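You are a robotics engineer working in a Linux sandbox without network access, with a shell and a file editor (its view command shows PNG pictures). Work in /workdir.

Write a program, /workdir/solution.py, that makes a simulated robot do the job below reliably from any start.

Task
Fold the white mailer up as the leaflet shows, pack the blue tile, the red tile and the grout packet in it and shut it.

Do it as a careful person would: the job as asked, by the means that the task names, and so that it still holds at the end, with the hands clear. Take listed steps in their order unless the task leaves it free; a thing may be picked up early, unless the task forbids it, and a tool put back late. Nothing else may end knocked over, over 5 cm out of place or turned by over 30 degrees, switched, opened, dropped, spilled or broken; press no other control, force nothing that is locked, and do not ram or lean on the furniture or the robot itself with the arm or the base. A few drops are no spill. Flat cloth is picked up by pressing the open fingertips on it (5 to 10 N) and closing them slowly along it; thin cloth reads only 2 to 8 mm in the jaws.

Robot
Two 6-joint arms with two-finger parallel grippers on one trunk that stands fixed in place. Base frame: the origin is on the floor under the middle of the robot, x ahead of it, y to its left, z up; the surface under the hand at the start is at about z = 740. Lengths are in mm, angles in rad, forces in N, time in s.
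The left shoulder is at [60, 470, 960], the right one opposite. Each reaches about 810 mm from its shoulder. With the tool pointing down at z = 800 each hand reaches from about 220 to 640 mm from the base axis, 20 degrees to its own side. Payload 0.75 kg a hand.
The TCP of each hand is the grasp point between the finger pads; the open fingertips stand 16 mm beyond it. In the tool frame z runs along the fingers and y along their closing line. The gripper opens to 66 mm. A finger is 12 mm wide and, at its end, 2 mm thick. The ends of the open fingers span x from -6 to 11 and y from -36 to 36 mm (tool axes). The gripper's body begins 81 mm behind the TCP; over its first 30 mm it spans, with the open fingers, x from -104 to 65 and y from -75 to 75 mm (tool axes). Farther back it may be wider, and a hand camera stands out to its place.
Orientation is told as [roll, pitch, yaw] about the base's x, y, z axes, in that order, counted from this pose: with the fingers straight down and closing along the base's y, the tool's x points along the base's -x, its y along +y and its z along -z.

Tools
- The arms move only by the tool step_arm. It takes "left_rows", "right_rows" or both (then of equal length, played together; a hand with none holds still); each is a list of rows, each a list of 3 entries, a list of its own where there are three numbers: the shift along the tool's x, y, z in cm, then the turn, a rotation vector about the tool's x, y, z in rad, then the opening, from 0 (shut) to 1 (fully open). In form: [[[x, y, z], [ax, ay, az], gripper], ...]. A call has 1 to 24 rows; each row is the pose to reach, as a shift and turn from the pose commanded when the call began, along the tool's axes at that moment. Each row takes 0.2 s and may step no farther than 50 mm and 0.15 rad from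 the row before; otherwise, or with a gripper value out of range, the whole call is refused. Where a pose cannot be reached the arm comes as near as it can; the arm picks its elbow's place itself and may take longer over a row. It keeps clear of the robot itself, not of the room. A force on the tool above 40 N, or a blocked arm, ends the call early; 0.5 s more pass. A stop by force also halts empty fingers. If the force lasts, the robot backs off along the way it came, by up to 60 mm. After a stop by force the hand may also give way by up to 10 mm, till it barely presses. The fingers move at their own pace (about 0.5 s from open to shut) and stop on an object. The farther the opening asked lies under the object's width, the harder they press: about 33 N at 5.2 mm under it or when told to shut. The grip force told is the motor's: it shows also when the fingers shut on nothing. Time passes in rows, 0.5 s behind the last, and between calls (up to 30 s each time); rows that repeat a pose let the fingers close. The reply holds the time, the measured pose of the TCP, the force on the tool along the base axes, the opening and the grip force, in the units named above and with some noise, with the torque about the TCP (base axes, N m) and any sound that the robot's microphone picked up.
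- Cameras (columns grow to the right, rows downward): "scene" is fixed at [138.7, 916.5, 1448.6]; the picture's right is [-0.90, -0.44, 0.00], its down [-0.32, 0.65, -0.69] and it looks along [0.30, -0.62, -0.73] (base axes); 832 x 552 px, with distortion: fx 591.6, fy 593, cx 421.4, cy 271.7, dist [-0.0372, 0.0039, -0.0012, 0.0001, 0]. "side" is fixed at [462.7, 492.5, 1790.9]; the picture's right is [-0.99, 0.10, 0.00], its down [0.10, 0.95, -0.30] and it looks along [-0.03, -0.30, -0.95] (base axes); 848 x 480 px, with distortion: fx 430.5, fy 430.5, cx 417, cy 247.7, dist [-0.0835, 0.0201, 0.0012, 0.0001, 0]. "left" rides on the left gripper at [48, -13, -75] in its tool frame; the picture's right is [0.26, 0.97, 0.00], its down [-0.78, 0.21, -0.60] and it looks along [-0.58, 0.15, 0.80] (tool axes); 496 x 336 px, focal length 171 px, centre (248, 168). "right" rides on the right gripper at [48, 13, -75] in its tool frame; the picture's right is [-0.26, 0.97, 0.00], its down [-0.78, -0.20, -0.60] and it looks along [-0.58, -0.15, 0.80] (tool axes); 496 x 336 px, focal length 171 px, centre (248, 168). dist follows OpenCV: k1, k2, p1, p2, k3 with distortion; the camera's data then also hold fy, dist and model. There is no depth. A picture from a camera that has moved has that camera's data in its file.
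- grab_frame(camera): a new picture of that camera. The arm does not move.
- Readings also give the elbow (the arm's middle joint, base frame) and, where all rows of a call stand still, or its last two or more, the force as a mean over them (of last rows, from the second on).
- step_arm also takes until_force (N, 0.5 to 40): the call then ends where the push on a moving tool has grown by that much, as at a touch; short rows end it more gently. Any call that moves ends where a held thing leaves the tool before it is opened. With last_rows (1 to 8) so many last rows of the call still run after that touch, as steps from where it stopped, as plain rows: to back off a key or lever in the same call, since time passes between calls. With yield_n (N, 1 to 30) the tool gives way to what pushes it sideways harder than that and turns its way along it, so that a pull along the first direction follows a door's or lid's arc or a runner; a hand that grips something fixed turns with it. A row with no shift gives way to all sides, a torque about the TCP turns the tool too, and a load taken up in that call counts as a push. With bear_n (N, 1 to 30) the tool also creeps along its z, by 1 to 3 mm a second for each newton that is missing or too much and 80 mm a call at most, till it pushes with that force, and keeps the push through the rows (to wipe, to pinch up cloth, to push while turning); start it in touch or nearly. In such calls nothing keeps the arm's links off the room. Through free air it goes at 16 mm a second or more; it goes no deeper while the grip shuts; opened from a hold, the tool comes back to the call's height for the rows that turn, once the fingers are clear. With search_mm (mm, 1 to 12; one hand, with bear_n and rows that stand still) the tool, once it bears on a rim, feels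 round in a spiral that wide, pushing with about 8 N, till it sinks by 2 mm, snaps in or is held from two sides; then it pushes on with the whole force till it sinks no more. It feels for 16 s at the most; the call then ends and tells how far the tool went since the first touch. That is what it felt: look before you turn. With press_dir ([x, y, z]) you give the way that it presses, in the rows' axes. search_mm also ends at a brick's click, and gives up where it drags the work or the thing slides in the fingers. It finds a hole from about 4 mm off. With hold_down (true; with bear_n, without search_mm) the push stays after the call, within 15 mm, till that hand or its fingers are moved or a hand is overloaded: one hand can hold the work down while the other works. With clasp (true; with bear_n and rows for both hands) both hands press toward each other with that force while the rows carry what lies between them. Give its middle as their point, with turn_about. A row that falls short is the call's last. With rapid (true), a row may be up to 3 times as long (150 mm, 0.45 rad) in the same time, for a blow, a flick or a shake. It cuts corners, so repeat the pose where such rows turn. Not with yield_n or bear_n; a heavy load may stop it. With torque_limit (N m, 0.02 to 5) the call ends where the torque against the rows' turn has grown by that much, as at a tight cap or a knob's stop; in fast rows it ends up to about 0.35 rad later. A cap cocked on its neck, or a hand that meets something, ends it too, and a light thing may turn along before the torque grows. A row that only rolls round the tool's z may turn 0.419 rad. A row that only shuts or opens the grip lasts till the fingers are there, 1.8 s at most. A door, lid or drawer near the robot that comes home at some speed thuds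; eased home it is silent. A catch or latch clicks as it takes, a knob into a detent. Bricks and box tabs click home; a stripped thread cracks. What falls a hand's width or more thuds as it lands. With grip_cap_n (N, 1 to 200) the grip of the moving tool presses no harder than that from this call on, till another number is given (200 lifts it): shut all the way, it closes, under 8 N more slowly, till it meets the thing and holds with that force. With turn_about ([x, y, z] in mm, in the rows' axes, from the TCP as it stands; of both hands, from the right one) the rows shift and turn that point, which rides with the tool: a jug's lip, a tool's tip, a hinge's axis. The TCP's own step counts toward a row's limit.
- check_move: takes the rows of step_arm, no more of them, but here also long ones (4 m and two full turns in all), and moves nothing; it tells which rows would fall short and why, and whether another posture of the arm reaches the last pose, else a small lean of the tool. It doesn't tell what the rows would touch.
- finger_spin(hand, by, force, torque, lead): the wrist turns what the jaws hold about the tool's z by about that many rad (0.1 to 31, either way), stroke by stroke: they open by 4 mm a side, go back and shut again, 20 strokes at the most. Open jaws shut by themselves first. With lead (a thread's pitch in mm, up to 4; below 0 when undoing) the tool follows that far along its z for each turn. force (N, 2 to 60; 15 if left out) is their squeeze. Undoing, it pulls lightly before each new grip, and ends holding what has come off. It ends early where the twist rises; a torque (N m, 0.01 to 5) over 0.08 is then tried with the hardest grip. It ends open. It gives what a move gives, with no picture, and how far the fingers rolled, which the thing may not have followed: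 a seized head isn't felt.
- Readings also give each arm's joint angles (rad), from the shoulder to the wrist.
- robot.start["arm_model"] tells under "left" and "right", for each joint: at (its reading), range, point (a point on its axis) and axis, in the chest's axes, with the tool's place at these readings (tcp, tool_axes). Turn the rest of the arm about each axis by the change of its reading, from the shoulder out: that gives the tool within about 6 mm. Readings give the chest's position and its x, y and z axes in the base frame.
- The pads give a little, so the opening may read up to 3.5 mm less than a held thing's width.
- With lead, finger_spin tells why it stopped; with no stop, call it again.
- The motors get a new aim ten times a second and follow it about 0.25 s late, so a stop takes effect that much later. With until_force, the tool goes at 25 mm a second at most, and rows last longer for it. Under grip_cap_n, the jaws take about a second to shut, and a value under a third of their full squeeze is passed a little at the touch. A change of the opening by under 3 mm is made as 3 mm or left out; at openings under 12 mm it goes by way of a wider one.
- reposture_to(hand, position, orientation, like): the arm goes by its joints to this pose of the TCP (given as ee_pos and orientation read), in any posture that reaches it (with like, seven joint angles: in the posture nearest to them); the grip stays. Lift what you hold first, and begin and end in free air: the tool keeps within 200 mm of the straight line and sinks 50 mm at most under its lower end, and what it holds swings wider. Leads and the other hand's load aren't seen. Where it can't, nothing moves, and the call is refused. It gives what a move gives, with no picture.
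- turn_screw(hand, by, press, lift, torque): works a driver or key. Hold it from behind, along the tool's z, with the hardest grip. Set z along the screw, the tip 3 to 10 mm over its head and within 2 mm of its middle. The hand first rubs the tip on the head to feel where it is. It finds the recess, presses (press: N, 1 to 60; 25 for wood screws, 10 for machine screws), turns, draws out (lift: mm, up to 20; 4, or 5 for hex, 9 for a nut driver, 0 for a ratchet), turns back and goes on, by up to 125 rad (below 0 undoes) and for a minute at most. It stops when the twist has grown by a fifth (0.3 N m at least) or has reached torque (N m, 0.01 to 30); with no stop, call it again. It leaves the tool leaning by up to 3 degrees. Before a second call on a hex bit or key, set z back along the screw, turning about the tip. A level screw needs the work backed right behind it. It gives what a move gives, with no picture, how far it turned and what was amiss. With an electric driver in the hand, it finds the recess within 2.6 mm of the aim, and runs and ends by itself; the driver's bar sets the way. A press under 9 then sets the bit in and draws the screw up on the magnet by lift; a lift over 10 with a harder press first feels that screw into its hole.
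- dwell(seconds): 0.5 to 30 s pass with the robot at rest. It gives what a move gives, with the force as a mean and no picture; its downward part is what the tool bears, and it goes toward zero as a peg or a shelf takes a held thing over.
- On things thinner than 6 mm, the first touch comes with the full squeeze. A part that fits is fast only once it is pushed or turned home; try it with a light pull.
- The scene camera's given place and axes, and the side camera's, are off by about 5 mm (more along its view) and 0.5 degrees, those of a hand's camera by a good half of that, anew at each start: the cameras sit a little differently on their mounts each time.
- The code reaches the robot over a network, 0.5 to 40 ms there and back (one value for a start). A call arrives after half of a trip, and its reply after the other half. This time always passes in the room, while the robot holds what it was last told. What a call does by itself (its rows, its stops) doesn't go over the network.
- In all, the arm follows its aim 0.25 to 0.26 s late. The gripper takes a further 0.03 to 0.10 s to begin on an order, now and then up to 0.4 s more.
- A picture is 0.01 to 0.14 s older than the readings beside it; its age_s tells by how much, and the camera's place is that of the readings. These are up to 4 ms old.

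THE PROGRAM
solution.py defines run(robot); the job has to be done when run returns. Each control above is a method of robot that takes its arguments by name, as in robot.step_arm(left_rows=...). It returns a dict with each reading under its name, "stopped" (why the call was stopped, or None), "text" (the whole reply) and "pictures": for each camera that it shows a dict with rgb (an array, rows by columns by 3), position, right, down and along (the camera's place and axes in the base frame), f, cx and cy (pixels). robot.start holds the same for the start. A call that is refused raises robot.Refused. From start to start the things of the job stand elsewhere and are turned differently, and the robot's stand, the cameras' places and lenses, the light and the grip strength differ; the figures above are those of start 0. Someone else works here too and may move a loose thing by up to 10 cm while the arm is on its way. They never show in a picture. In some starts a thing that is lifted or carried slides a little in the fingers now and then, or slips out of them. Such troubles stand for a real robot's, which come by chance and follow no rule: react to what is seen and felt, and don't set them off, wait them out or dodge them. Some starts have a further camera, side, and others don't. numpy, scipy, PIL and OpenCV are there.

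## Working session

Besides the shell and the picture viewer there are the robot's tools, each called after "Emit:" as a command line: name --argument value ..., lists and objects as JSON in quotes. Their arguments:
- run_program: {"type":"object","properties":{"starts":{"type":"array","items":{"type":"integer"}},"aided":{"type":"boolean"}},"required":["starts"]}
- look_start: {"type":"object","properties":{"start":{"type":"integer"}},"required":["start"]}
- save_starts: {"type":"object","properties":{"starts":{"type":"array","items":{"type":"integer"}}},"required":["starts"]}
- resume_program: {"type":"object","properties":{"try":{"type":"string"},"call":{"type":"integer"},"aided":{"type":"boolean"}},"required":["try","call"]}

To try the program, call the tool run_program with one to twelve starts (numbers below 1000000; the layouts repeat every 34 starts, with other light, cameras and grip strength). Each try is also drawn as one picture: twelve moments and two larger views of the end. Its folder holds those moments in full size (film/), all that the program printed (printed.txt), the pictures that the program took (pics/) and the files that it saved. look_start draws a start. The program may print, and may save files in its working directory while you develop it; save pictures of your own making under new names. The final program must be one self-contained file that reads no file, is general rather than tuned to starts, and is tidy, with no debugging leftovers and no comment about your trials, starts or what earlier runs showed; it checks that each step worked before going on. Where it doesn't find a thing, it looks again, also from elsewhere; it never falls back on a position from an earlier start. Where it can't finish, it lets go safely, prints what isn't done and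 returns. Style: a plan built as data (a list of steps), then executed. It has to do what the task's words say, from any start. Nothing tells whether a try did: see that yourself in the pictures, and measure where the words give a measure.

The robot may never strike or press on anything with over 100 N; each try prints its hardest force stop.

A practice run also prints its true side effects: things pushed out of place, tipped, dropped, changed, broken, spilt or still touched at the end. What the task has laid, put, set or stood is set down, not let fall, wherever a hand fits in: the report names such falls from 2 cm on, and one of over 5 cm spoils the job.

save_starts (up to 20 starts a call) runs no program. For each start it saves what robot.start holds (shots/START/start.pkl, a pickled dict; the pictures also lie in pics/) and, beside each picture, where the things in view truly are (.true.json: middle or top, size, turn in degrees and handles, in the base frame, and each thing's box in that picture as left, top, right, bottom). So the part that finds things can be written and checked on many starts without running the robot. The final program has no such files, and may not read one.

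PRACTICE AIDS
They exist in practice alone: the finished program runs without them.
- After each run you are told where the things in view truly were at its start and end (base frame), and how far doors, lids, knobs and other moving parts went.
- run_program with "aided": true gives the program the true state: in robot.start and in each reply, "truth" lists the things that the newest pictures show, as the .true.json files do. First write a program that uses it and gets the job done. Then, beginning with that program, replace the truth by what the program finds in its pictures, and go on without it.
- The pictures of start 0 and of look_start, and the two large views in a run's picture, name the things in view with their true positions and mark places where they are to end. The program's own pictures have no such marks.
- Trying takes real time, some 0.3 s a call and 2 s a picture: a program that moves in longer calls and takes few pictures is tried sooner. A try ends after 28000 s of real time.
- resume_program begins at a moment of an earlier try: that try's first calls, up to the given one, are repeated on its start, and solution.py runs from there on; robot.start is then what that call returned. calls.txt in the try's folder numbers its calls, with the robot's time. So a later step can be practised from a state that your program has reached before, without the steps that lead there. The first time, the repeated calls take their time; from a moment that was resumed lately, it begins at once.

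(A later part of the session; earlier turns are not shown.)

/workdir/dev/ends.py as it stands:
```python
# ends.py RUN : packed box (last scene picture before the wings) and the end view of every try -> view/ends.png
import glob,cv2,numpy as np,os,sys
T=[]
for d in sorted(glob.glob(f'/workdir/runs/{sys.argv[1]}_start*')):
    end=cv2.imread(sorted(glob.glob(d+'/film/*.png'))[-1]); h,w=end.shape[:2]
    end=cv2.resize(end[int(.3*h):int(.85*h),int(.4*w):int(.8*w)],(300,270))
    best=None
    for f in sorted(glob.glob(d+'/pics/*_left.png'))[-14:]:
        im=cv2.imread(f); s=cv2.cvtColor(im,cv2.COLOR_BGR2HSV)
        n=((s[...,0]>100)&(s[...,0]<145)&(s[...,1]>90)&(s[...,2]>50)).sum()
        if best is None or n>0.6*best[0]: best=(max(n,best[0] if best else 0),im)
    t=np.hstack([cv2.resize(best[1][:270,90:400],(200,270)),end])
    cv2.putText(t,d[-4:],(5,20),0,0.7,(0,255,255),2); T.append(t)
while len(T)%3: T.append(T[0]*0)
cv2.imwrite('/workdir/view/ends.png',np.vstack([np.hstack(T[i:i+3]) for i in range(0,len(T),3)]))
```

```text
truly, at the start (base frame, mm): white mailer middle [293.0, 261.0, 741.0], turned -84.0 degrees; blue tile middle [442.0, -162.0, 757.0], turned 53.0 degrees; white mailer inside top [297.0, 261.0, 742.0], turned -84.0 degrees; red tile middle [376.0, -109.0, 757.0], turned 53.0 degrees; grout packet middle [310.0, -56.0, 758.0], turned 48.0 degrees; sample board middle [376.0, -109.0, 744.0], turned 51.0 degrees; white mailer right inner wall middle [315.0, 60.0, 741.0], turned to 0.0 degrees (shut 90.0, open 0.0); white mailer back wall middle [388.0, 271.0, 741.0], turned to -0.0 degrees (shut 90.0, open 0.0); white mailer lid middle [481.0, 281.0, 741.0], turned to 0.0 degrees (shut 90.0, open 0.0); white mailer right wall top middle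 [311.0, 95.0, 741.0], turned to 0.0 degrees (shut 90.0, open 0.0); white mailer right back ear middle [399.0, 151.0, 741.0], turned to 0.0 degrees (shut 90.0, open 0.0); white mailer right lid wing middle [495.0, 169.0, 741.0], turned to 0.0 degrees (shut 90.0, open 0.0); white mailer left back ear middle [373.0, 391.0, 741.0], turned to 0.0 degrees (shut 90.0, open 0.0); white mailer right outer wall middle [308.0, 131.0, 741.0], turned to 0.0 degrees (shut 90.0, open 0.0); white mailer left lid wing middle [470.0, 394.0, 741.0], turned to 0.0 degrees (shut 90.0, open 0.0); white mailer tuck flap middle [571.0, 291.0, 741.0], turned to -0.0 degrees (shut 90.0, open 0.0)
truly, at the end (base frame, mm): white mailer left wall top middle [356.0, 361.0, 809.0], turned to 88.8 degrees (shut 90.0, open 0.0); white mailer left outer wall middle [356.0, 363.0, 775.0], turned to 89.6 degrees (shut 90.0, open 0.0); sample board middle [376.0, -110.0, 744.0], turned 52.0 degrees; white mailer lid middle [356.0, 267.0, 807.0], turned to 90.8 degrees (shut 90.0, open 0.0); white mailer front wall middle [295.0, 267.0, 775.0], turned to 89.2 degrees (shut 90.0, open 0.0); white mailer tuck flap middle [297.0, 267.0, 774.0], turned to 88.8 degrees (shut 90.0, open 0.0); white mailer back wall middle [417.0, 268.0, 775.0], turned to 91.1 degrees (shut 90.0, open 0.0); white mailer right wall top middle [357.0, 173.0, 809.0], turned to 88.3 degrees (shut 90.0, open 0.0); white mailer right inner wall middle [357.0, 176.0, 776.0], turned to 91.7 degrees (shut 90.0, open 0.0)
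truly, parts that move: white mailer right inner wall turns from 90 (shut) to 0 (open) degrees: 0 at the start, 0 to 104.9 on the way, 91.7 at the end; white mailer back wall turns from 90 (shut) to 0 (open) degrees: -0 at the start, -0.1 to 91.7 on the way, 91.1 at the end; white mailer lid turns from 90 (shut) to 0 (open) degrees: 0 at the start, -78 to 90.9 on the way, 90.8 at the end; white mailer right wall top turns from 90 (shut) to 0 (open) degrees: 0 at the start, -0.2 to 101.8 on the way, 88.3 at the end; white mailer right back ear turns from 90 (shut) to 0 (open) degrees: 0 at the start, 0 to 144.5 on the way, 89.6 at the end; white mailer right lid wing turns from 90 (shut) to 0 (open) degrees: 0 at the start, 0 to 93.7 on the way, 88.5 at the end; white mailer left back ear turns from 90 (shut) to 0 (open) degrees: 0 at the start, 0 to 144 on the way, 89.6 at the end; white mailer right outer wall turns from 90 (shut) to 0 (open) degrees: 0 at the start, -1.6 to 90.3 on the way, 89.6 at the end

start 8070: the program ran to its end; ended at 775 s after 491 calls; force stops 0; side effects: none; picture: runs/108_start8070/film.png
truly, at the start (base frame, mm): white mailer middle [373.0, 329.0, 741.0], turned -92.0 degrees; blue tile middle [476.0, 3.0, 757.0], turned 140.0 degrees; white mailer inside top [377.0, 329.0, 742.0], turned -92.0 degrees; red tile middle [419.0, -60.0, 757.0], turned 140.0 degrees; grout packet middle [361.0, -123.0, 758.0], turned 135.0 degrees; white mailer back wall middle [468.0, 326.0, 741.0], turned to -0.0 degrees (shut 90.0, open 0.0); white mailer right back ear middle [462.0, 205.0, 741.0], turned to 0.0 degrees (shut 90.0, open 0.0); white mailer right outer wall middle [368.0, 199.0, 741.0], turned to 0.0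 degrees (shut 90.0, open 0.0); white mailer front wall middle [278.0, 332.0, 741.0], turned to 0.0 degrees (shut 90.0, open 0.0); white mailer lid middle [561.0, 323.0, 741.0], turned to 0.0 degrees (shut 90.0, open 0.0); white mailer left back ear middle [470.0, 447.0, 741.0], turned to 0.0 degrees (shut 90.0, open 0.0); white mailer right wall top middle [367.0, 163.0, 741.0], turned to 0.0 degrees (shut 90.0, open 0.0); white mailer left outer wall middle [377.0, 459.0, 741.0], turned to -0.0 degrees (shut 90.0, open 0.0); white mailer right front ear middle [275.0, 212.0, 741.0], turned to -0.0 degrees (shut 90.0, open 0.0); white mailer right lid wing middle [559.0, 209.0, 741.0], turned to 0.0 degrees (shut 90.0, open 0.0); white mailer right inner wall middle [366.0, 127.0, 741.0], turned to 0.0 degrees (shut 90.0, open 0.0)
truly, at the end (base frame, mm): white mailer left wall top middle [367.0, 359.0, 809.0], turned to 87.6 degrees (shut 90.0, open 0.0); white mailer left lid wing middle [366.0, 353.0, 781.0], turned to 89.0 degrees (shut 90.0, open 0.0); white mailer left inner wall middle [367.0, 356.0, 776.0], turned to 91.9 degrees (shut 90.0, open 0.0); white mailer lid middle [367.0, 265.0, 807.0], turned to 90.8 degrees (shut 90.0, open 0.0); white mailer front wall middle [305.0, 265.0, 775.0], turned to 89.2 degrees (shut 90.0, open 0.0); white mailer tuck flap middle [307.0, 265.0, 774.0], turned to 88.8 degrees (shut 90.0, open 0.0); white mailer back wall middle [427.0, 265.0, 775.0], turned to 91.1 degrees (shut 90.0, open 0.0); sample board middle [419.0, -60.0, 744.0], turned 138.0 degrees; white mailer right wall top middle [367.0, 172.0, 809.0], turned to 87.1 degrees (shut 90.0, open 0.0); white mailer right lid wing middle [366.0, 177.0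, 781.0], turned to 89.1 degrees (shut 90.0, open 0.0); white mailer right outer wall middle [367.0, 169.0, 775.0], turned to 89.6 degrees (shut 90.0, open 0.0)
truly, parts that move: white mailer back wall turns from 90 (shut) to 0 (open) degrees: -0 at the start, -0 to 91.1 on the way, 91.1 at the end; white mailer right back ear turns from 90 (shut) to 0 (open) degrees: 0 at the start, 0 to 143.2 on the way, 89.5 at the end; white mailer right outer wall turns from 90 (shut) to 0 (open) degrees: 0 at the start, -2.3 to 90.3 on the way, 89.6 at the end; white mailer front wall turns from 90 (shut) to 0 (open) degrees: 0 at the start, -0.6 to 91.7 on the way, 89.2 at the end; white mailer lid turns from 90 (shut) to 0 (open) degrees: 0 at the start, -77.1 to 90.9 on the way, 90.8 at the end; white mailer left back ear turns from 90 (shut) to 0 (open) degrees: 0 at the start, 0 to 143.1 on the way, 89.6 at the end; white mailer right wall top turns from 90 (shut) to 0 (open) degrees: 0 at the start, -0.2 to 97.5 on the way, 87.1 at the end; white mailer left outer wall turns from 90 (shut) to 0 (open) degrees: -0 at the start, -0 to 109.5 on the way, 89.6 at the end

start 8071: the program ran to its end; ended at 868 s after 530 calls; force stops 0; side effects: none; picture: runs/108_start8071/film.png
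truly, at the start (base frame, mm): white mailer middle [366.0, 317.0, 741.0], turned -58.0 degrees; blue tile middle [605.0, -189.0, 757.0], turned 49.0 degrees; white mailer inside top [370.0, 319.0, 742.0], turned -58.0 degrees; red tile middle [543.0, -131.0, 757.0], turned 49.0 degrees; grout packet middle [480.0, -74.0, 758.0], turned 44.0 degrees; white mailer back wall middle [447.0, 367.0, 741.0], turned to -0.0 degrees (shut 90.0, open 0.0); white mailer right back ear middle [509.0, 264.0, 741.0], turned to 0.0 degrees (shut 90.0, open 0.0); white mailer right outer wall middle [435.0, 207.0, 741.0], turned to 0.0 degrees (shut 90.0, open 0.0); white mailer lid middle [527.0, 417.0, 741.0], turned to 0.0 degrees (shut 90.0, open 0.0); white mailer right wall top middle [454.0, 176.0, 741.0], turned to 0.0 degrees (shut 90.0, open 0.0); white mailer right lid wing middle [588.0, 321.0, 741.0], turned to 0.0 degrees (shut 90.0, open 0.0); white mailer right inner wall middle [473.0, 145.0, 741.0], turned to 0.0 degrees (shut 90.0, open 0.0); white mailer front wall middle [286.0, 267.0, 741.0], turned to 0.0 degrees (shut 90.0, open 0.0); white mailer right front ear middle [351.0, 165.0, 741.0], turned to -0.0 degrees (shut 90.0, open 0.0); white mailer left back ear middle [382.0, 469.0, 741.0], turned to 0.0 degrees (shut 90.0, open 0.0); white mailer left outer wall middle [297.0, 427.0, 741.0], turned to -0.0 degrees (shut 90.0, open 0.0)
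truly, at the end (base frame, mm): white mailer left wall top middle [357.0, 356.0, 809.0], turned to 88.0 degrees (shut 90.0, open 0.0); white mailer left outer wall middle [357.0, 359.0, 775.0], turned to 89.6 degrees (shut 90.0, open 0.0); white mailer left lid wing middle [357.0, 351.0, 781.0], turned to 88.4 degrees (shut 90.0, open 0.0); white mailer left inner wall middle [358.0, 354.0, 776.0], turned to 92.1 degrees (shut 90.0, open 0.0); white mailer lid middle [360.0, 263.0, 807.0], turned to 90.8 degrees (shut 90.0, open 0.0); white mailer front wall middle [299.0, 261.0, 775.0], turned to 89.2 degrees (shut 90.0, open 0.0); white mailer tuck flap middle [301.0, 261.0, 774.0], turned to 88.8 degrees (shut 90.0, open 0.0); white mailer back wall middle [420.0, 264.0, 775.0], turned to 91.1 degrees (shut 90.0, open 0.0); sample board middle [543.0, -132.0, 744.0], turned 47.0 degrees; white mailer right wall top middle [363.0, 169.0, 809.0], turned to 88.3 degrees (shut 90.0, open 0.0); white mailer right lid wing middle [362.0, 175.0, 781.0], turned to 88.7 degrees (shut 90.0, open 0.0); white mailer right inner wall middle [363.0, 172.0, 776.0], turned to 91.6 degrees (shut 90.0, open 0.0); white mailer right outer wall middle [363.0, 167.0, 775.0], turned to 89.6 degrees (shut 90.0, open 0.0)
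truly, parts that move: white mailer back wall turns from 90 (shut) to 0 (open) degrees: -0 at the start, -0 to 91.1 on the way, 91.1 at the end; white mailer right back ear turns from 90 (shut) to 0 (open) degrees: 0 at the start, 0 to 143 on the way, 89.5 at the end; white mailer right outer wall turns from 90 (shut) to 0 (open) degrees: 0 at the start, -2.9 to 90.3 on the way, 89.6 at the end; white mailer lid turns from 90 (shut) to 0 (open) degrees: 0 at the start, -73 to 90.9 on the way, 90.8 at the end; white mailer right wall top turns from 90 (shut) to 0 (open) degrees: 0 at the start, -0.3 to 102.6 on the way, 88.3 at the end; white mailer right lid wing turns from 90 (shut) to 0 (open) degrees: 0 at the start, 0 to 93.2 on the way, 88.7 at the end; white mailer right inner wall turns from 90 (shut) to 0 (open) degrees: 0 at the start, 0 to 103 on the way, 91.6 at the end; white mailer front wall turns from 90 (shut) to 0 (open) degrees: 0 at the start, 0 to 91.7 on the way, 89.2 at the end
```

```bash
cd /workdir; for d in runs/108_start*; do echo "$d: $(cat $d/printed.txt | tr '\n' '|')"; done; python3 dev/ends.py 108
```

```text
runs/108_start8060: Could not roll in the left side: out of reach|
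runs/108_start8061: 
runs/108_start8062: 
runs/108_start8063: 
runs/108_start8064: 
runs/108_start8065: 
runs/108_start8066: Could not pack the blue tile: stopped in row 4 (left hand): the held thing left the tool; the commanded pose is now the measured one|
runs/108_start8067: 
runs/108_start8068: 
runs/108_start8069: 
runs/108_start8070: 
runs/108_start8071: 
```

View /workdir/view/ends.png

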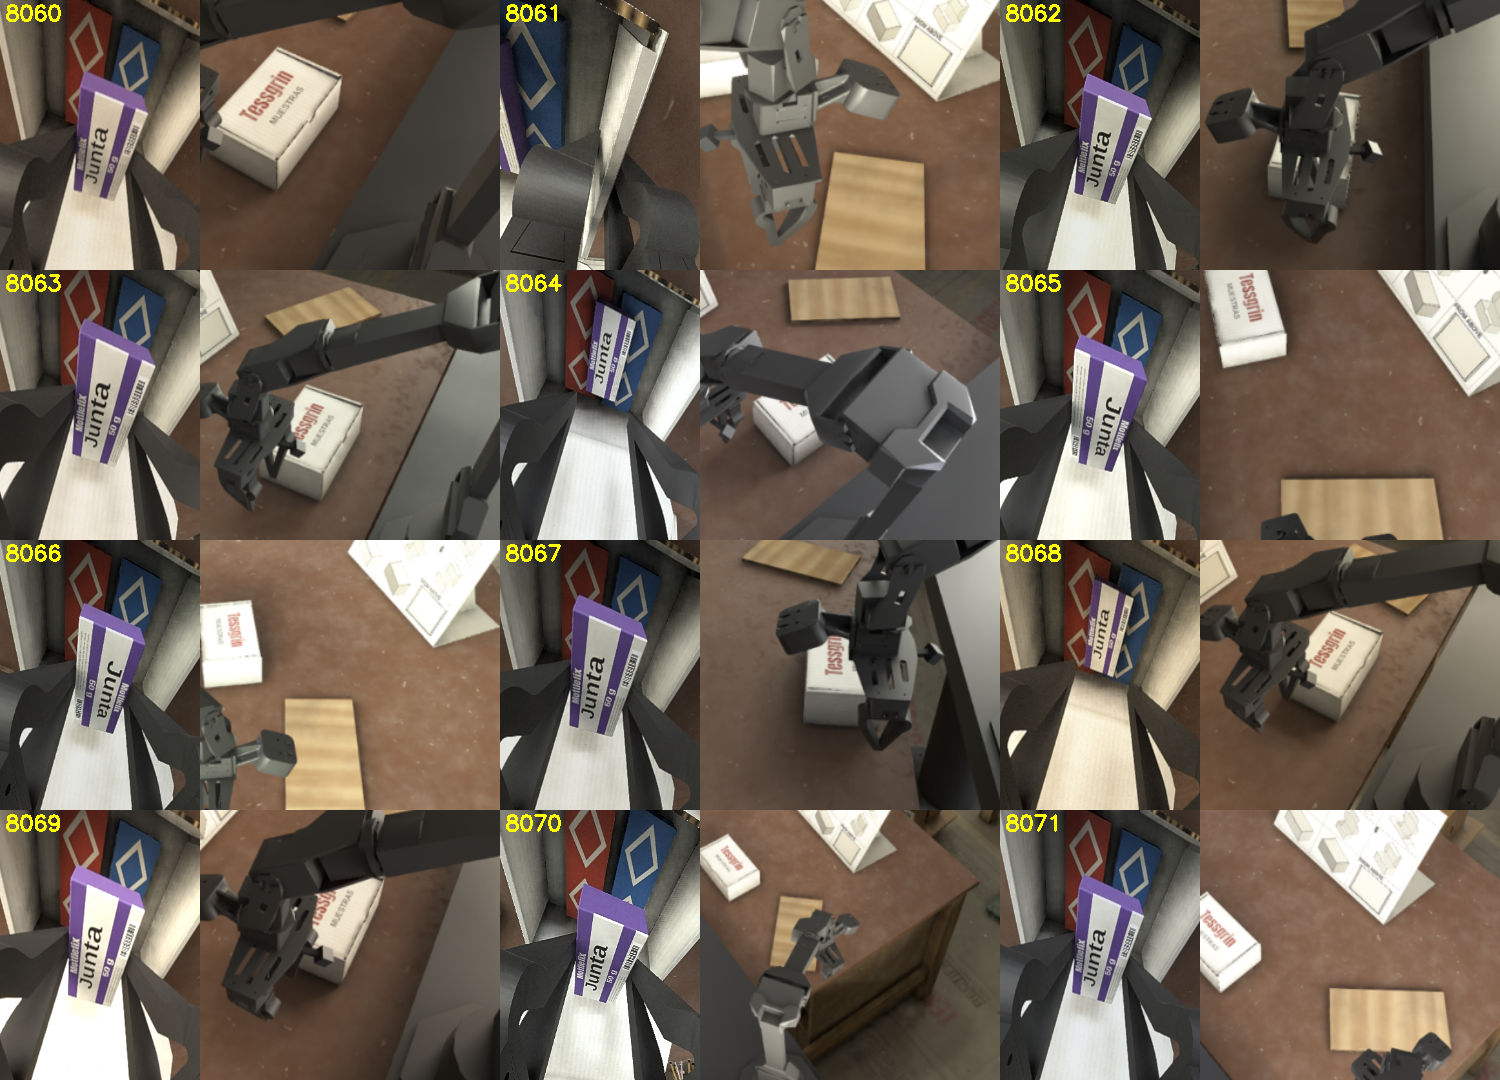

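```bash
cd /workdir; cat dev/ends.py | head -40; ls runs/108_start8061/pics | grep -v json | tail -32 | tr '\n' ' '
```

```text
# ends.py RUN : packed box (last scene picture before the wings) and the end view of every try -> view/ends.png
import glob,cv2,numpy as np,os,sys
T=[]
for d in sorted(glob.glob(f'/workdir/runs/{sys.argv[1]}_start*')):
    end=cv2.imread(sorted(glob.glob(d+'/film/*.png'))[-1]); h,w=end.shape[:2]
    end=cv2.resize(end[int(.3*h):int(.85*h),int(.4*w):int(.8*w)],(300,270))
    best=None
    for f in sorted(glob.glob(d+'/pics/*_left.png'))[-14:]:
        im=cv2.imread(f); s=cv2.cvtColor(im,cv2.COLOR_BGR2HSV)
        n=((s[...,0]>100)&(s[...,0]<145)&(s[...,1]>90)&(s[...,2]>50)).sum()
        if best is None or n>0.6*best[0]: best=(max(n,best[0] if best else 0),im)
    t=np.hstack([cv2.resize(best[1][:270,90:400],(200,270)),end])
    cv2.putText(t,d[-4:],(5,20),0,0.7,(0,255,255),2); T.append(t)
while len(T)%3: T.append(T[0]*0)
cv2.imwrite('/workdir/view/ends.png',np.vstack([np.hstack(T[i:i+3]) for i in range(0,len(T),3)]))
503_left.png 504_scene.png 505_side.png 508_left.png 509_scene.png 510_side.png 513_left.png 518_right.png 519_scene.png 520_side.png 522_right.png 527_right.png 528_scene.png 529_side.png 532_right.png 533_scene.png 534_side.png 537_right.png 543_left.png 544_right.png 545_scene.png 546_side.png 549_left.png 562_left.png 563_right.png 564_scene.png 565_side.png 567_left.png 571_left.png 572_right.png 573_scene.png 574_side.png 
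```

View /workdir/runs/108_start8061/film.png

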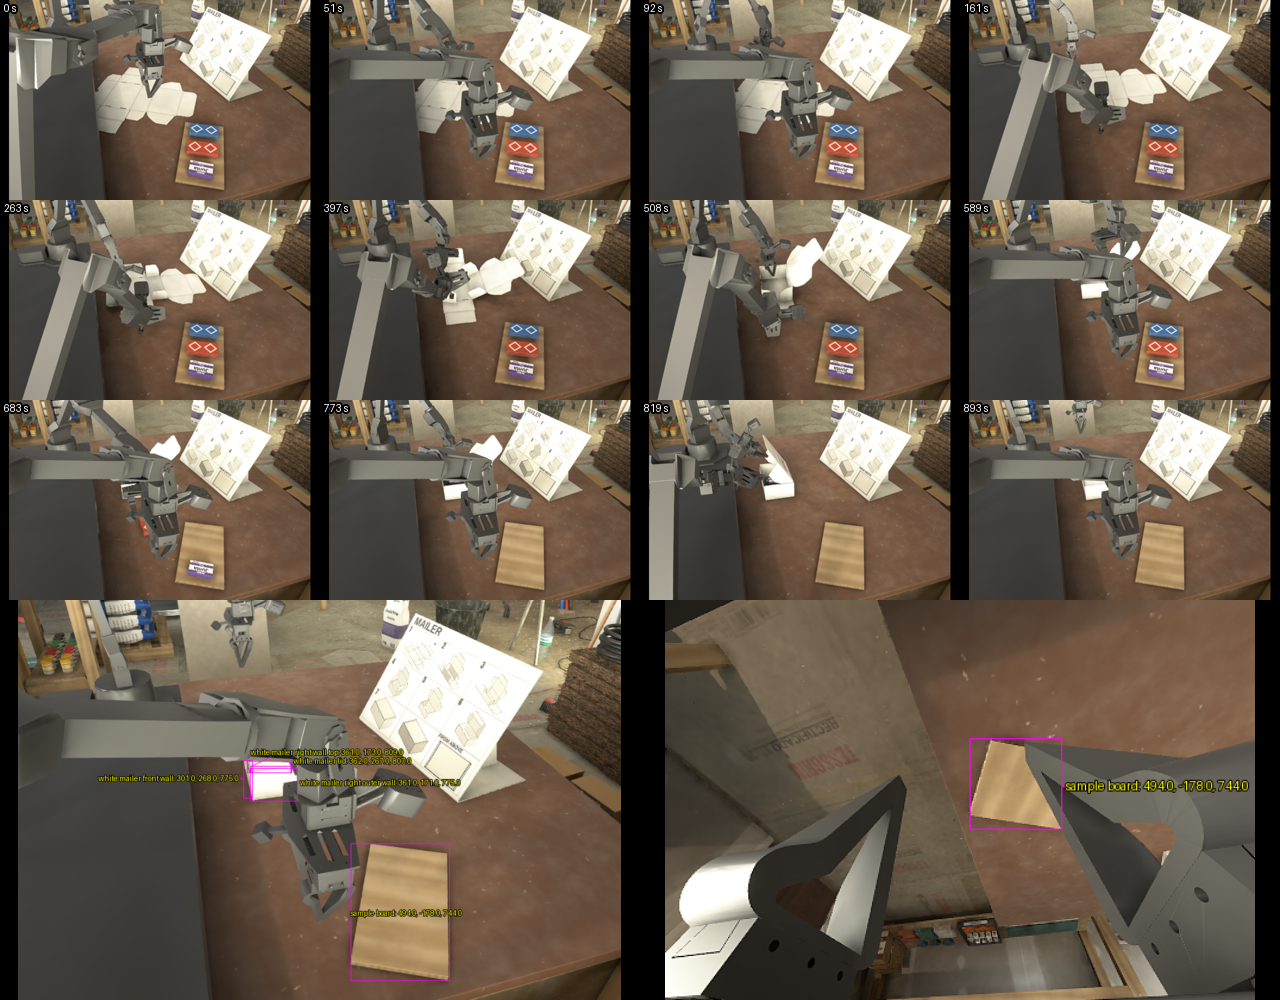

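```bash
cd /workdir; python3 - <<'E'
import glob,cv2,numpy as np
fs=sorted(glob.glob('runs/108_start8061/pics/*_left.png'))[-12:-4]
T=[]
for f in fs:
    im=cv2.resize(cv2.imread(f),(372,252)); cv2.putText(im,f.split('/')[-1],(5,20),0,0.6,(0,255,255),2); T.append(im)
cv2.imwrite('view/p.png',np.vstack([np.hstack(T[:4]),np.hstack(T[4:])]))
E
```

```text
(no output)
```

View /workdir/view/p.png

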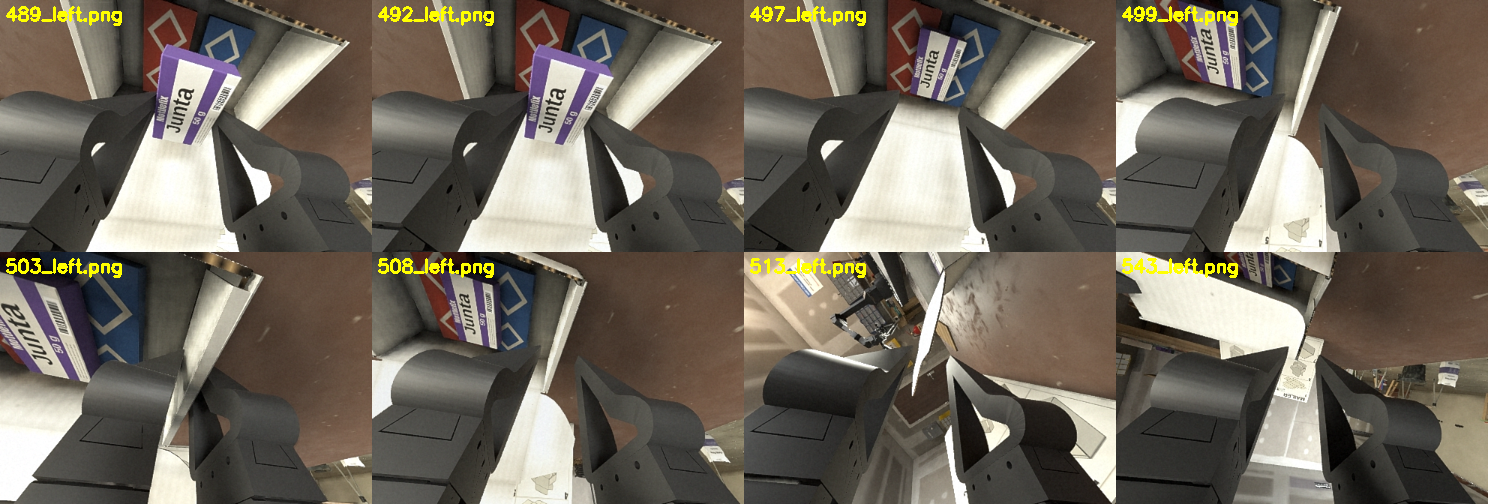

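Emit:
run_program --starts '[8048,8049,8050,8051,8052,8053,8054,8055,8056,8057,8058,8059]'

```text
start 8048: the program ran to its end; ended at 882 s after 527 calls; force stops 0; side effects: none; picture: runs/109_start8048/film.png
truly, at the start (base frame, mm): white mailer middle [377.0, 331.0, 741.0], turned -60.0 degrees; blue tile middle [551.0, -97.0, 757.0], turned 75.0 degrees; white mailer inside top [380.0, 333.0, 742.0], turned -60.0 degrees; red tile middle [470.0, -72.0, 757.0], turned 75.0 degrees; grout packet middle [389.0, -47.0, 758.0], turned 70.0 degrees; white mailer right front ear middle [357.0, 180.0, 741.0], turned to -0.0 degrees (shut 90.0, open 0.0); white mailer front wall middle [295.0, 284.0, 741.0], turned to 0.0 degrees (shut 90.0, open 0.0); sample board middle [470.0, -72.0, 744.0], turned 73.0 degrees; white mailer right outer wall middle [442.0, 219.0, 741.0], turned to 0.0 degrees (shut 90.0, open 0.0); white mailer right wall top middle [461.0, 188.0, 741.0], turned to 0.0 degrees (shut 90.0, open 0.0); white mailer right inner wall middle [479.0, 157.0, 741.0], turned to 0.0 degrees (shut 90.0, open 0.0); white mailer left front ear middle [236.0, 389.0, 741.0], turned to -0.0 degrees (shut 90.0, open 0.0); white mailer right back ear middle [519.0, 274.0, 741.0], turned to 0.0 degrees (shut 90.0, open 0.0); white mailer back wall middle [459.0, 379.0, 741.0], turned to -0.0 degrees (shut 90.0, open 0.0); white mailer left outer wall middle [312.0, 444.0, 741.0], turned to -0.0 degrees (shut 90.0, open 0.0); white mailer left wall top middle [293.0, 475.0, 741.0], turned to 0.0 degrees (shut 90.0, open 0.0)
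truly, at the end (base frame, mm): white mailer left wall top middle [353.0, 364.0, 809.0], turned to 88.9 degrees (shut 90.0, open 0.0); white mailer left outer wall middle [353.0, 367.0, 775.0], turned to 89.6 degrees (shut 90.0, open 0.0); white mailer left lid wing middle [353.0, 359.0, 781.0], turned to 88.4 degrees (shut 90.0, open 0.0); white mailer left inner wall middle [354.0, 362.0, 776.0], turned to 91.2 degrees (shut 90.0, open 0.0); white mailer lid middle [358.0, 271.0, 807.0], turned to 90.8 degrees (shut 90.0, open 0.0); white mailer front wall middle [297.0, 267.0, 775.0], turned to 89.2 degrees (shut 90.0, open 0.0); white mailer tuck flap middle [299.0, 268.0, 774.0], turned to 88.8 degrees (shut 90.0, open 0.0); white mailer back wall middle [419.0, 274.0, 775.0], turned to 91.1 degrees (shut 90.0, open 0.0); sample board middle [470.0, -72.0, 744.0], turned 73.0 degrees; white mailer right wall top middle [364.0, 177.0, 809.0], turned to 88.9 degrees (shut 90.0, open 0.0); white mailer right inner wall middle [364.0, 180.0, 776.0], turned to 90.9 degrees (shut 90.0, open 0.0)
truly, parts that move: white mailer right front ear turns from 90 (shut) to 0 (open) degrees: -0 at the start, -0 to 144.8 on the way, 89.5 at the end; white mailer front wall turns from 90 (shut) to 0 (open) degrees: 0 at the start, 0 to 91.7 on the way, 89.2 at the end; white mailer right outer wall turns from 90 (shut) to 0 (open) degrees: 0 at the start, -1 to 90.3 on the way, 89.6 at the end; white mailer right wall top turns from 90 (shut) to 0 (open) degrees: 0 at the start, -0.3 to 101.8 on the way, 88.9 at the end; white mailer right inner wall turns from 90 (shut) to 0 (open) degrees: 0 at the start, 0 to 104.2 on the way, 90.9 at the end; white mailer left front ear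 turns from 90 (shut) to 0 (open) degrees: -0 at the start, -0 to 145.2 on the way, 89.6 at the end; white mailer right back ear turns from 90 (shut) to 0 (open) degrees: 0 at the start, 0 to 145.2 on the way, 89.5 at the end; white mailer back wall turns from 90 (shut) to 0 (open) degrees: -0 at the start, -0.1 to 91.7 on the way, 91.1 at the end

start 8049: the program ran to its end; ended at 908 s after 555 calls; force stops 0; side effects: none; picture: runs/109_start8049/film.png
truly, at the start (base frame, mm): white mailer middle [303.0, 216.0, 741.0], turned -123.0 degrees; blue tile middle [360.0, -114.0, 757.0], turned -131.0 degrees; white mailer inside top [306.0, 214.0, 742.0], turned -123.0 degrees; red tile middle [422.0, -173.0, 757.0], turned -131.0 degrees; grout packet middle [484.0, -231.0, 758.0], turned -136.0 degrees; white mailer back wall middle [383.0, 165.0, 741.0], turned to -0.0 degrees (shut 90.0, open 0.0); white mailer left back ear middle [446.0, 267.0, 741.0], turned to 0.0 degrees (shut 90.0, open 0.0); white mailer lid middle [461.0, 114.0, 741.0], turned to 0.0 degrees (shut 90.0, open 0.0); white mailer right back ear middle [316.0, 64.0, 741.0], turned to 0.0 degrees (shut 90.0, open 0.0); white mailer left outer wall middle [373.0, 326.0, 741.0], turned to -0.0 degrees (shut 90.0, open 0.0); sample board middle [422.0, -173.0, 744.0], turned -133.0 degrees; white mailer left lid wing middle [524.0, 209.0, 741.0], turned to 0.0 degrees (shut 90.0, open 0.0); white mailer right outer wall middle [232.0, 107.0, 741.0], turned to 0.0 degrees (shut 90.0, open 0.0); white mailer front wall middle [223.0, 267.0, 741.0], turned to 0.0 degrees (shut 90.0, open 0.0); white mailer left wall top middle [392.0, 356.0, 741.0], turned to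 0.0 degrees (shut 90.0, open 0.0); white mailer right lid wing middle [401.0, 18.0, 741.0], turned to 0.0 degrees (shut 90.0, open 0.0)
truly, at the end (base frame, mm): white mailer left wall top middle [349.0, 357.0, 809.0], turned to 88.6 degrees (shut 90.0, open 0.0); white mailer left outer wall middle [349.0, 359.0, 775.0], turned to 89.6 degrees (shut 90.0, open 0.0); white mailer left lid wing middle [349.0, 352.0, 781.0], turned to 88.4 degrees (shut 90.0, open 0.0); white mailer left inner wall middle [349.0, 355.0, 776.0], turned to 91.5 degrees (shut 90.0, open 0.0); sample board middle [422.0, -173.0, 744.0], turned -133.0 degrees; white mailer lid middle [351.0, 263.0, 807.0], turned to 90.8 degrees (shut 90.0, open 0.0); white mailer front wall middle [289.0, 262.0, 775.0], turned to 89.2 degrees (shut 90.0, open 0.0); white mailer tuck flap middle [291.0, 263.0, 774.0], turned to 88.8 degrees (shut 90.0, open 0.0); white mailer back wall middle [411.0, 264.0, 775.0], turned to 91.1 degrees (shut 90.0, open 0.0); white mailer right wall top middle [352.0, 170.0, 809.0], turned to 86.8 degrees (shut 90.0, open 0.0); white mailer right inner wall middle [352.0, 173.0, 776.0], turned to 92.8 degrees (shut 90.0, open 0.0)
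truly, parts that move: white mailer back wall turns from 90 (shut) to 0 (open) degrees: -0 at the start, -0.1 to 91.7 on the way, 91.1 at the end; white mailer left back ear turns from 90 (shut) to 0 (open) degrees: 0 at the start, 0 to 143.8 on the way, 89.6 at the end; white mailer lid turns from 90 (shut) to 0 (open) degrees: 0 at the start, -77.6 to 90.9 on the way, 90.8 at the end; white mailer right back ear turns from 90 (shut) to 0 (open) degrees: 0 at the start, 0 to 144 on the way, 89.5 at the end; white mailer left outer wall turns from 90 (shut) to 0 (open) degrees: -0 at the start, -0 to 114.1 on the way, 89.6 at the end; white mailer left lid wing turns from 90 (shut) to 0 (open) degrees: 0 at the start, 0 to 91.7 on the way, 88.4 at the end; white mailer right outer wall turns from 90 (shut) to 0 (open) degrees: 0 at the start, -2.4 to 90.3 on the way, 89.6 at the end; white mailer front wall turns from 90 (shut) to 0 (open) degrees: 0 at the start, 0 to 91.7 on the way, 89.2 at the end
Could not pack the red tile: stopped in row 4 (left hand): the held thing left the tool; the commanded pose is now the measured one

start 8050: the program ran to its end; ended at 917 s after 558 calls; force stops 0; side effects: none; picture: runs/109_start8050/film.png
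truly, at the start (base frame, mm): white mailer middle [383.0, 390.0, 741.0], turned -58.0 degrees; blue tile middle [418.0, -134.0, 757.0], turned 0.0 degrees; white mailer inside top [386.0, 392.0, 742.0], turned -58.0 degrees; red tile middle [420.0, -49.0, 757.0], turned 0.0 degrees; grout packet middle [422.0, 36.0, 758.0], turned -5.0 degrees; white mailer back wall middle [463.0, 441.0, 741.0], turned to -0.0 degrees (shut 90.0, open 0.0); sample board middle [420.0, -49.0, 744.0], turned -2.0 degrees; white mailer left outer wall middle [313.0, 500.0, 741.0], turned to -0.0 degrees (shut 90.0, open 0.0); white mailer left back ear middle [397.0, 542.0, 741.0], turned to 0.0 degrees (shut 90.0, open 0.0); white mailer front wall middle [303.0, 339.0, 741.0], turned to 0.0 degrees (shut 90.0, open 0.0); white mailer left wall top middle [294.0, 530.0, 741.0], turned to 0.0 degrees (shut 90.0, open 0.0); white mailer left front ear middle [239.0, 442.0, 741.0], turned to -0.0 degrees (shut 90.0, open 0.0); white mailer right outer wall middle [452.0, 280.0, 741.0], turned to 0.0 degrees (shut 90.0, open 0.0); white mailer right back ear middle [526.0, 338.0, 741.0], turned to 0.0 degrees (shut 90.0, open 0.0); white mailer lid middle [542.0, 491.0, 741.0], turned to 0.0 degrees (shut 90.0, open 0.0); white mailer left inner wall middle [275.0, 561.0, 741.0], turned to 0.0 degrees (shut 90.0, open 0.0)
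truly, at the end (base frame, mm): white mailer left wall top middle [358.0, 356.0, 809.0], turned to 87.8 degrees (shut 90.0, open 0.0); white mailer left lid wing middle [357.0, 351.0, 781.0], turned to 88.4 degrees (shut 90.0, open 0.0); white mailer left inner wall middle [358.0, 354.0, 776.0], turned to 92.3 degrees (shut 90.0, open 0.0); white mailer lid middle [358.0, 262.0, 807.0], turned to 90.8 degrees (shut 90.0, open 0.0); white mailer front wall middle [297.0, 262.0, 775.0], turned to 89.2 degrees (shut 90.0, open 0.0); white mailer tuck flap middle [299.0, 262.0, 774.0], turned to 88.8 degrees (shut 90.0, open 0.0); white mailer back wall middle [419.0, 263.0, 775.0], turned to 91.1 degrees (shut 90.0, open 0.0); sample board middle [421.0, -50.0, 744.0], turned -2.0 degrees; white mailer right wall top middle [359.0, 169.0, 809.0], turned to 88.1 degrees (shut 90.0, open 0.0); white mailer right lid wing middle [358.0, 174.0, 781.0], turned to 88.6 degrees (shut 90.0, open 0.0); white mailer right outer wall middle [359.0, 166.0, 775.0], turned to 89.6 degrees (shut 90.0, open 0.0)
truly, parts that move: white mailer back wall turns from 90 (shut) to 0 (open) degrees: -0 at the start, -0 to 91.1 on the way, 91.1 at the end; white mailer left outer wall turns from 90 (shut) to 0 (open) degrees: -0 at the start, -0 to 107.2 on the way, 89.6 at the end; white mailer left back ear turns from 90 (shut) to 0 (open) degrees: 0 at the start, 0 to 144.7 on the way, 89.6 at the end; white mailer front wall turns from 90 (shut) to 0 (open) degrees: 0 at the start, 0 to 91.7 on the way, 89.2 at the end; white mailer left wall top turns from 90 (shut) to 0 (open) degrees: 0 at the start, -0.7 to 103.7 on the way, 87.8 at the end; white mailer left front ear turns from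 90 (shut) to 0 (open) degrees: -0 at the start, -0 to 145.7 on the way, 89.6 at the end; white mailer right outer wall turns from 90 (shut) to 0 (open) degrees: 0 at the start, -3.8 to 90.3 on the way, 89.6 at the end; white mailer right back ear turns from 90 (shut) to 0 (open) degrees: 0 at the start, 0 to 143.2 on the way, 89.5 at the end

start 8051: the program ran to its end; ended at 889 s after 529 calls; force stops 0; side effects: none; picture: runs/109_start8051/film.png
truly, at the start (base frame, mm): white mailer middle [323.0, 251.0, 741.0], turned -85.0 degrees; blue tile middle [422.0, -109.0, 757.0], turned -128.0 degrees; white mailer inside top [327.0, 252.0, 742.0], turned -85.0 degrees; red tile middle [487.0, -163.0, 757.0], turned -128.0 degrees; grout packet middle [552.0, -218.0, 758.0], turned -133.0 degrees; white mailer right back ear middle [428.0, 140.0, 741.0], turned to 0.0 degrees (shut 90.0, open 0.0); white mailer right outer wall middle [335.0, 122.0, 741.0], turned to 0.0 degrees (shut 90.0, open 0.0); white mailer back wall middle [418.0, 260.0, 741.0], turned to -0.0 degrees (shut 90.0, open 0.0); white mailer right wall top middle [339.0, 86.0, 741.0], turned to 0.0 degrees (shut 90.0, open 0.0); white mailer right inner wall middle [342.0, 50.0, 741.0], turned to 0.0 degrees (shut 90.0, open 0.0); white mailer right front ear middle [242.0, 122.0, 741.0], turned to -0.0 degrees (shut 90.0, open 0.0); white mailer front wall middle [229.0, 242.0, 741.0], turned to 0.0 degrees (shut 90.0, open 0.0); white mailer right lid wing middle [523.0, 157.0, 741.0], turned to 0.0 degrees (shut 90.0, open 0.0); white mailer lid middle [511.0, 269.0, 741.0], turned to 0.0 degrees (shut 90.0, open 0.0); white mailer left back ear middle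 [404.0, 380.0, 741.0], turned to 0.0 degrees (shut 90.0, open 0.0); sample board middle [487.0, -163.0, 744.0], turned -130.0 degrees
truly, at the end (base frame, mm): white mailer left wall top middle [358.0, 356.0, 809.0], turned to 87.7 degrees (shut 90.0, open 0.0); white mailer left outer wall middle [358.0, 358.0, 775.0], turned to 89.6 degrees (shut 90.0, open 0.0); white mailer left lid wing middle [358.0, 350.0, 781.0], turned to 88.4 degrees (shut 90.0, open 0.0); white mailer left inner wall middle [358.0, 354.0, 776.0], turned to 92.4 degrees (shut 90.0, open 0.0); white mailer lid middle [359.0, 262.0, 807.0], turned to 90.8 degrees (shut 90.0, open 0.0); white mailer front wall middle [297.0, 262.0, 775.0], turned to 89.2 degrees (shut 90.0, open 0.0); white mailer tuck flap middle [299.0, 262.0, 774.0], turned to 88.8 degrees (shut 90.0, open 0.0); sample board middle [487.0, -163.0, 744.0], turned -130.0 degrees; white mailer back wall middle [419.0, 263.0, 775.0], turned to 91.1 degrees (shut 90.0, open 0.0); white mailer right wall top middle [360.0, 168.0, 809.0], turned to 87.6 degrees (shut 90.0, open 0.0); white mailer right lid wing middle [359.0, 174.0, 781.0], turned to 88.6 degrees (shut 90.0, open 0.0); white mailer right inner wall middle [360.0, 171.0, 776.0], turned to 92.3 degrees (shut 90.0, open 0.0); white mailer right outer wall middle [360.0, 166.0, 775.0], turned to 89.6 degrees (shut 90.0, open 0.0)
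truly, parts that move: white mailer right back ear turns from 90 (shut) to 0 (open) degrees: 0 at the start, 0 to 144.2 on the way, 89.5 at the end; white mailer right outer wall turns from 90 (shut) to 0 (open) degrees: 0 at the start, -2.9 to 90.3 on the way, 89.6 at the end; white mailer back wall turns from 90 (shut) to 0 (open) degrees: -0 at the start, -0.1 to 91.2 on the way, 91.1 at the end; white mailer right wall top turns from 90 (shut) to 0 (open) degrees: 0 at the start, -0.3 to 102 on the way, 87.6 at the end; white mailer right inner wall turns from 90 (shut) to 0 (open) degrees: 0 at the start, 0 to 103.6 on the way, 92.3 at the end; white mailer right front ear turns from 90 (shut) to 0 (open) degrees: -0 at the start, -0 to 143.5 on the way, 89.5 at the end; white mailer front wall turns from 90 (shut) to 0 (open) degrees: 0 at the start, -0.1 to 91.7 on the way, 89.2 at the end; white mailer right lid wing turns from 90 (shut) to 0 (open) degrees: 0 at the start, 0 to 92.7 on the way, 88.6 at the end

start 8052: the program ran to its end; ended at 885 s after 528 calls; force stops 0; side effects: none; picture: runs/109_start8052/film.png
truly, at the start (base frame, mm): white mailer middle [334.0, 290.0, 741.0], turned -88.0 degrees; blue tile middle [521.0, -64.0, 757.0], turned 117.0 degrees; white mailer inside top [338.0, 290.0, 742.0], turned -88.0 degrees; red tile middle [444.0, -100.0, 757.0], turned 117.0 degrees; grout packet middle [366.0, -135.0, 758.0], turned 112.0 degrees; sample board middle [444.0, -100.0, 744.0], turned 115.0 degrees; white mailer back wall middle [429.0, 293.0, 741.0], turned to -0.0 degrees (shut 90.0, open 0.0); white mailer right inner wall middle [341.0, 88.0, 741.0], turned to 0.0 degrees (shut 90.0,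 open 0.0); white mailer lid middle [523.0, 296.0, 741.0], turned to 0.0 degrees (shut 90.0, open 0.0); white mailer left back ear middle [423.0, 414.0, 741.0], turned to 0.0 degrees (shut 90.0, open 0.0); white mailer right wall top middle [340.0, 124.0, 741.0], turned to 0.0 degrees (shut 90.0, open 0.0); white mailer right back ear middle [432.0, 172.0, 741.0], turned to 0.0 degrees (shut 90.0, open 0.0); white mailer left lid wing middle [520.0, 410.0, 741.0], turned to 0.0 degrees (shut 90.0, open 0.0); white mailer right lid wing middle [528.0, 183.0, 741.0], turned to 0.0 degrees (shut 90.0, open 0.0); white mailer left outer wall middle [329.0, 420.0, 741.0], turned to -0.0 degrees (shut 90.0, open 0.0); white mailer right outer wall middle [339.0, 160.0, 741.0], turned to 0.0 degrees (shut 90.0, open 0.0)
truly, at the end (base frame, mm): white mailer left wall top middle [366.0, 359.0, 809.0], turned to 87.5 degrees (shut 90.0, open 0.0); white mailer left outer wall middle [366.0, 362.0, 775.0], turned to 89.6 degrees (shut 90.0, open 0.0); white mailer left lid wing middle [365.0, 354.0, 781.0], turned to 88.4 degrees (shut 90.0, open 0.0); white mailer left inner wall middle [366.0, 357.0, 776.0], turned to 92.6 degrees (shut 90.0, open 0.0); white mailer lid middle [365.0, 266.0, 807.0], turned to 90.8 degrees (shut 90.0, open 0.0); white mailer front wall middle [304.0, 266.0, 775.0], turned to 89.2 degrees (shut 90.0, open 0.0); white mailer tuck flap middle [306.0, 266.0, 774.0], turned to 88.8 degrees (shut 90.0, open 0.0); sample board middle [444.0, -100.0, 744.0], turned 115.0 degrees; white mailer back wall middle [426.0, 265.0, 775.0], turned to 91.1 degrees (shut 90.0, open 0.0); white mailer right wall top middle [365.0, 172.0, 809.0], turned to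 88.5 degrees (shut 90.0, open 0.0); white mailer right inner wall middle [365.0, 175.0, 776.0], turned to 90.8 degrees (shut 90.0, open 0.0); white mailer right outer wall middle [365.0, 169.0, 775.0], turned to 89.6 degrees (shut 90.0, open 0.0)
truly, parts that move: white mailer back wall turns from 90 (shut) to 0 (open) degrees: -0 at the start, -0.3 to 91.1 on the way, 91.1 at the end; white mailer right inner wall turns from 90 (shut) to 0 (open) degrees: 0 at the start, 0 to 102.9 on the way, 90.8 at the end; white mailer lid turns from 90 (shut) to 0 (open) degrees: 0 at the start, -78 to 90.9 on the way, 90.8 at the end; white mailer left back ear turns from 90 (shut) to 0 (open) degrees: 0 at the start, 0 to 145 on the way, 89.6 at the end; white mailer right wall top turns from 90 (shut) to 0 (open) degrees: 0 at the start, -0.3 to 100.8 on the way, 88.5 at the end; white mailer right back ear turns from 90 (shut) to 0 (open) degrees: 0 at the start, 0 to 143.8 on the way, 89.6 at the end; white mailer left lid wing turns from 90 (shut) to 0 (open) degrees: 0 at the start, 0 to 92.4 on the way, 88.4 at the end; white mailer right lid wing turns from 90 (shut) to 0 (open) degrees: 0 at the start, 0 to 93.3 on the way, 89.2 at the end

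start 8053: the program ran to its end; ended at 899 s after 534 calls; force stops 0; side effects: none; picture: runs/109_start8053/film.png
truly, at the start (base frame, mm): white mailer middle [328.0, 202.0, 741.0], turned -94.0 degrees; blue tile middle [567.0, -191.0, 757.0], turned 59.0 degrees; white mailer inside top [332.0, 202.0, 742.0], turned -94.0 degrees; red tile middle [496.0, -144.0, 757.0], turned 59.0 degrees; grout packet middle [425.0, -98.0, 758.0], turned 54.0 degrees; sample board middle [496.0, -144.0, 744.0], turned 57.0 degrees; white mailer right inner wall middle [312.0, 1.0, 741.0], turned to 0.0 degrees (shut 90.0, open 0.0); white mailer right wall top middle [315.0, 37.0, 741.0], turned to 0.0 degrees (shut 90.0, open 0.0); white mailer right back ear middle [412.0, 75.0, 741.0], turned to 0.0 degrees (shut 90.0, open 0.0); white mailer front wall middle [234.0, 210.0, 741.0], turned to 0.0 degrees (shut 90.0, open 0.0); white mailer right outer wall middle [318.0, 73.0, 741.0], turned to 0.0 degrees (shut 90.0, open 0.0); white mailer back wall middle [423.0, 195.0, 741.0], turned to -0.0 degrees (shut 90.0, open 0.0); white mailer right front ear middle [225.0, 89.0, 741.0], turned to -0.0 degrees (shut 90.0, open 0.0); white mailer right lid wing middle [509.0, 74.0, 741.0], turned to 0.0 degrees (shut 90.0, open 0.0); white mailer left outer wall middle [338.0, 332.0, 741.0], turned to -0.0 degrees (shut 90.0, open 0.0); white mailer left front ear middle [244.0, 330.0, 741.0], turned to -0.0 degrees (shut 90.0, open 0.0)
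truly, at the end (base frame, mm): white mailer left wall top middle [366.0, 357.0, 809.0], turned to 88.9 degrees (shut 90.0, open 0.0); white mailer left outer wall middle [366.0, 360.0, 775.0], turned to 89.6 degrees (shut 90.0, open 0.0); white mailer left front ear middle [332.0, 358.0, 774.0], turned to 89.6 degrees (shut 90.0, open 0.0); white mailer left lid wing middle [365.0, 352.0, 781.0], turned to 88.4 degrees (shut 90.0, open 0.0); white mailer left inner wall middle [366.0, 355.0, 776.0], turned to 91.2 degrees (shut 90.0, open 0.0); white mailer lid middle [364.0, 264.0, 807.0], turned to 90.8 degrees (shut 90.0, open 0.0); white mailer front wall middle [303.0, 264.0, 775.0], turned to 89.2 degrees (shut 90.0, open 0.0); white mailer tuck flap middle [305.0, 264.0, 774.0], turned to 88.8 degrees (shut 90.0, open 0.0); sample board middle [496.0, -144.0, 744.0], turned 57.0 degrees; white mailer back wall middle [425.0, 263.0, 775.0], turned to 91.1 degrees (shut 90.0, open 0.0); white mailer right wall top middle [364.0, 170.0, 809.0], turned to 88.9 degrees (shut 90.0, open 0.0); white mailer right inner wall middle [364.0, 172.0, 776.0], turned to 91.1 degrees (shut 90.0, open 0.0); white mailer right outer wall middle [363.0, 168.0, 775.0], turned to 89.6 degrees (shut 90.0, open 0.0)
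truly, parts that move: white mailer right inner wall turns from 90 (shut) to 0 (open) degrees: 0 at the start, 0 to 103.6 on the way, 91.1 at the end; white mailer right wall top turns from 90 (shut) to 0 (open) degrees: 0 at the start, -0.3 to 102.6 on the way, 88.9 at the end; white mailer right back ear turns from 90 (shut) to 0 (open) degrees: 0 at the start, 0 to 144.4 on the way, 89.6 at the end; white mailer front wall turns from 90 (shut) to 0 (open) degrees: 0 at the start, -0.5 to 91.8 on the way, 89.2 at the end; white mailer right outer wall turns from 90 (shut) to 0 (open) degrees: 0 at the start, -2.2 to 90.3 on the way, 89.6 at the end; white mailer back wall turns from 90 (shut) to 0 (open) degrees: -0 at the start, -0.4 to 91.8 on the way, 91.1 at the end; white mailer right front ear turns from 90 (shut) to 0 (open) degrees: -0 at the start, -0 to 145 on the way, 89.5 at the end; white mailer right lid wing turns from 90 (shut) to 0 (open) degrees: 0 at the start, 0 to 93 on the way, 88.5 at the end

start 8054: the program ran to its end; ended at 909 s after 543 calls; force stops 0; side effects: none; picture: runs/109_start8054/film.png
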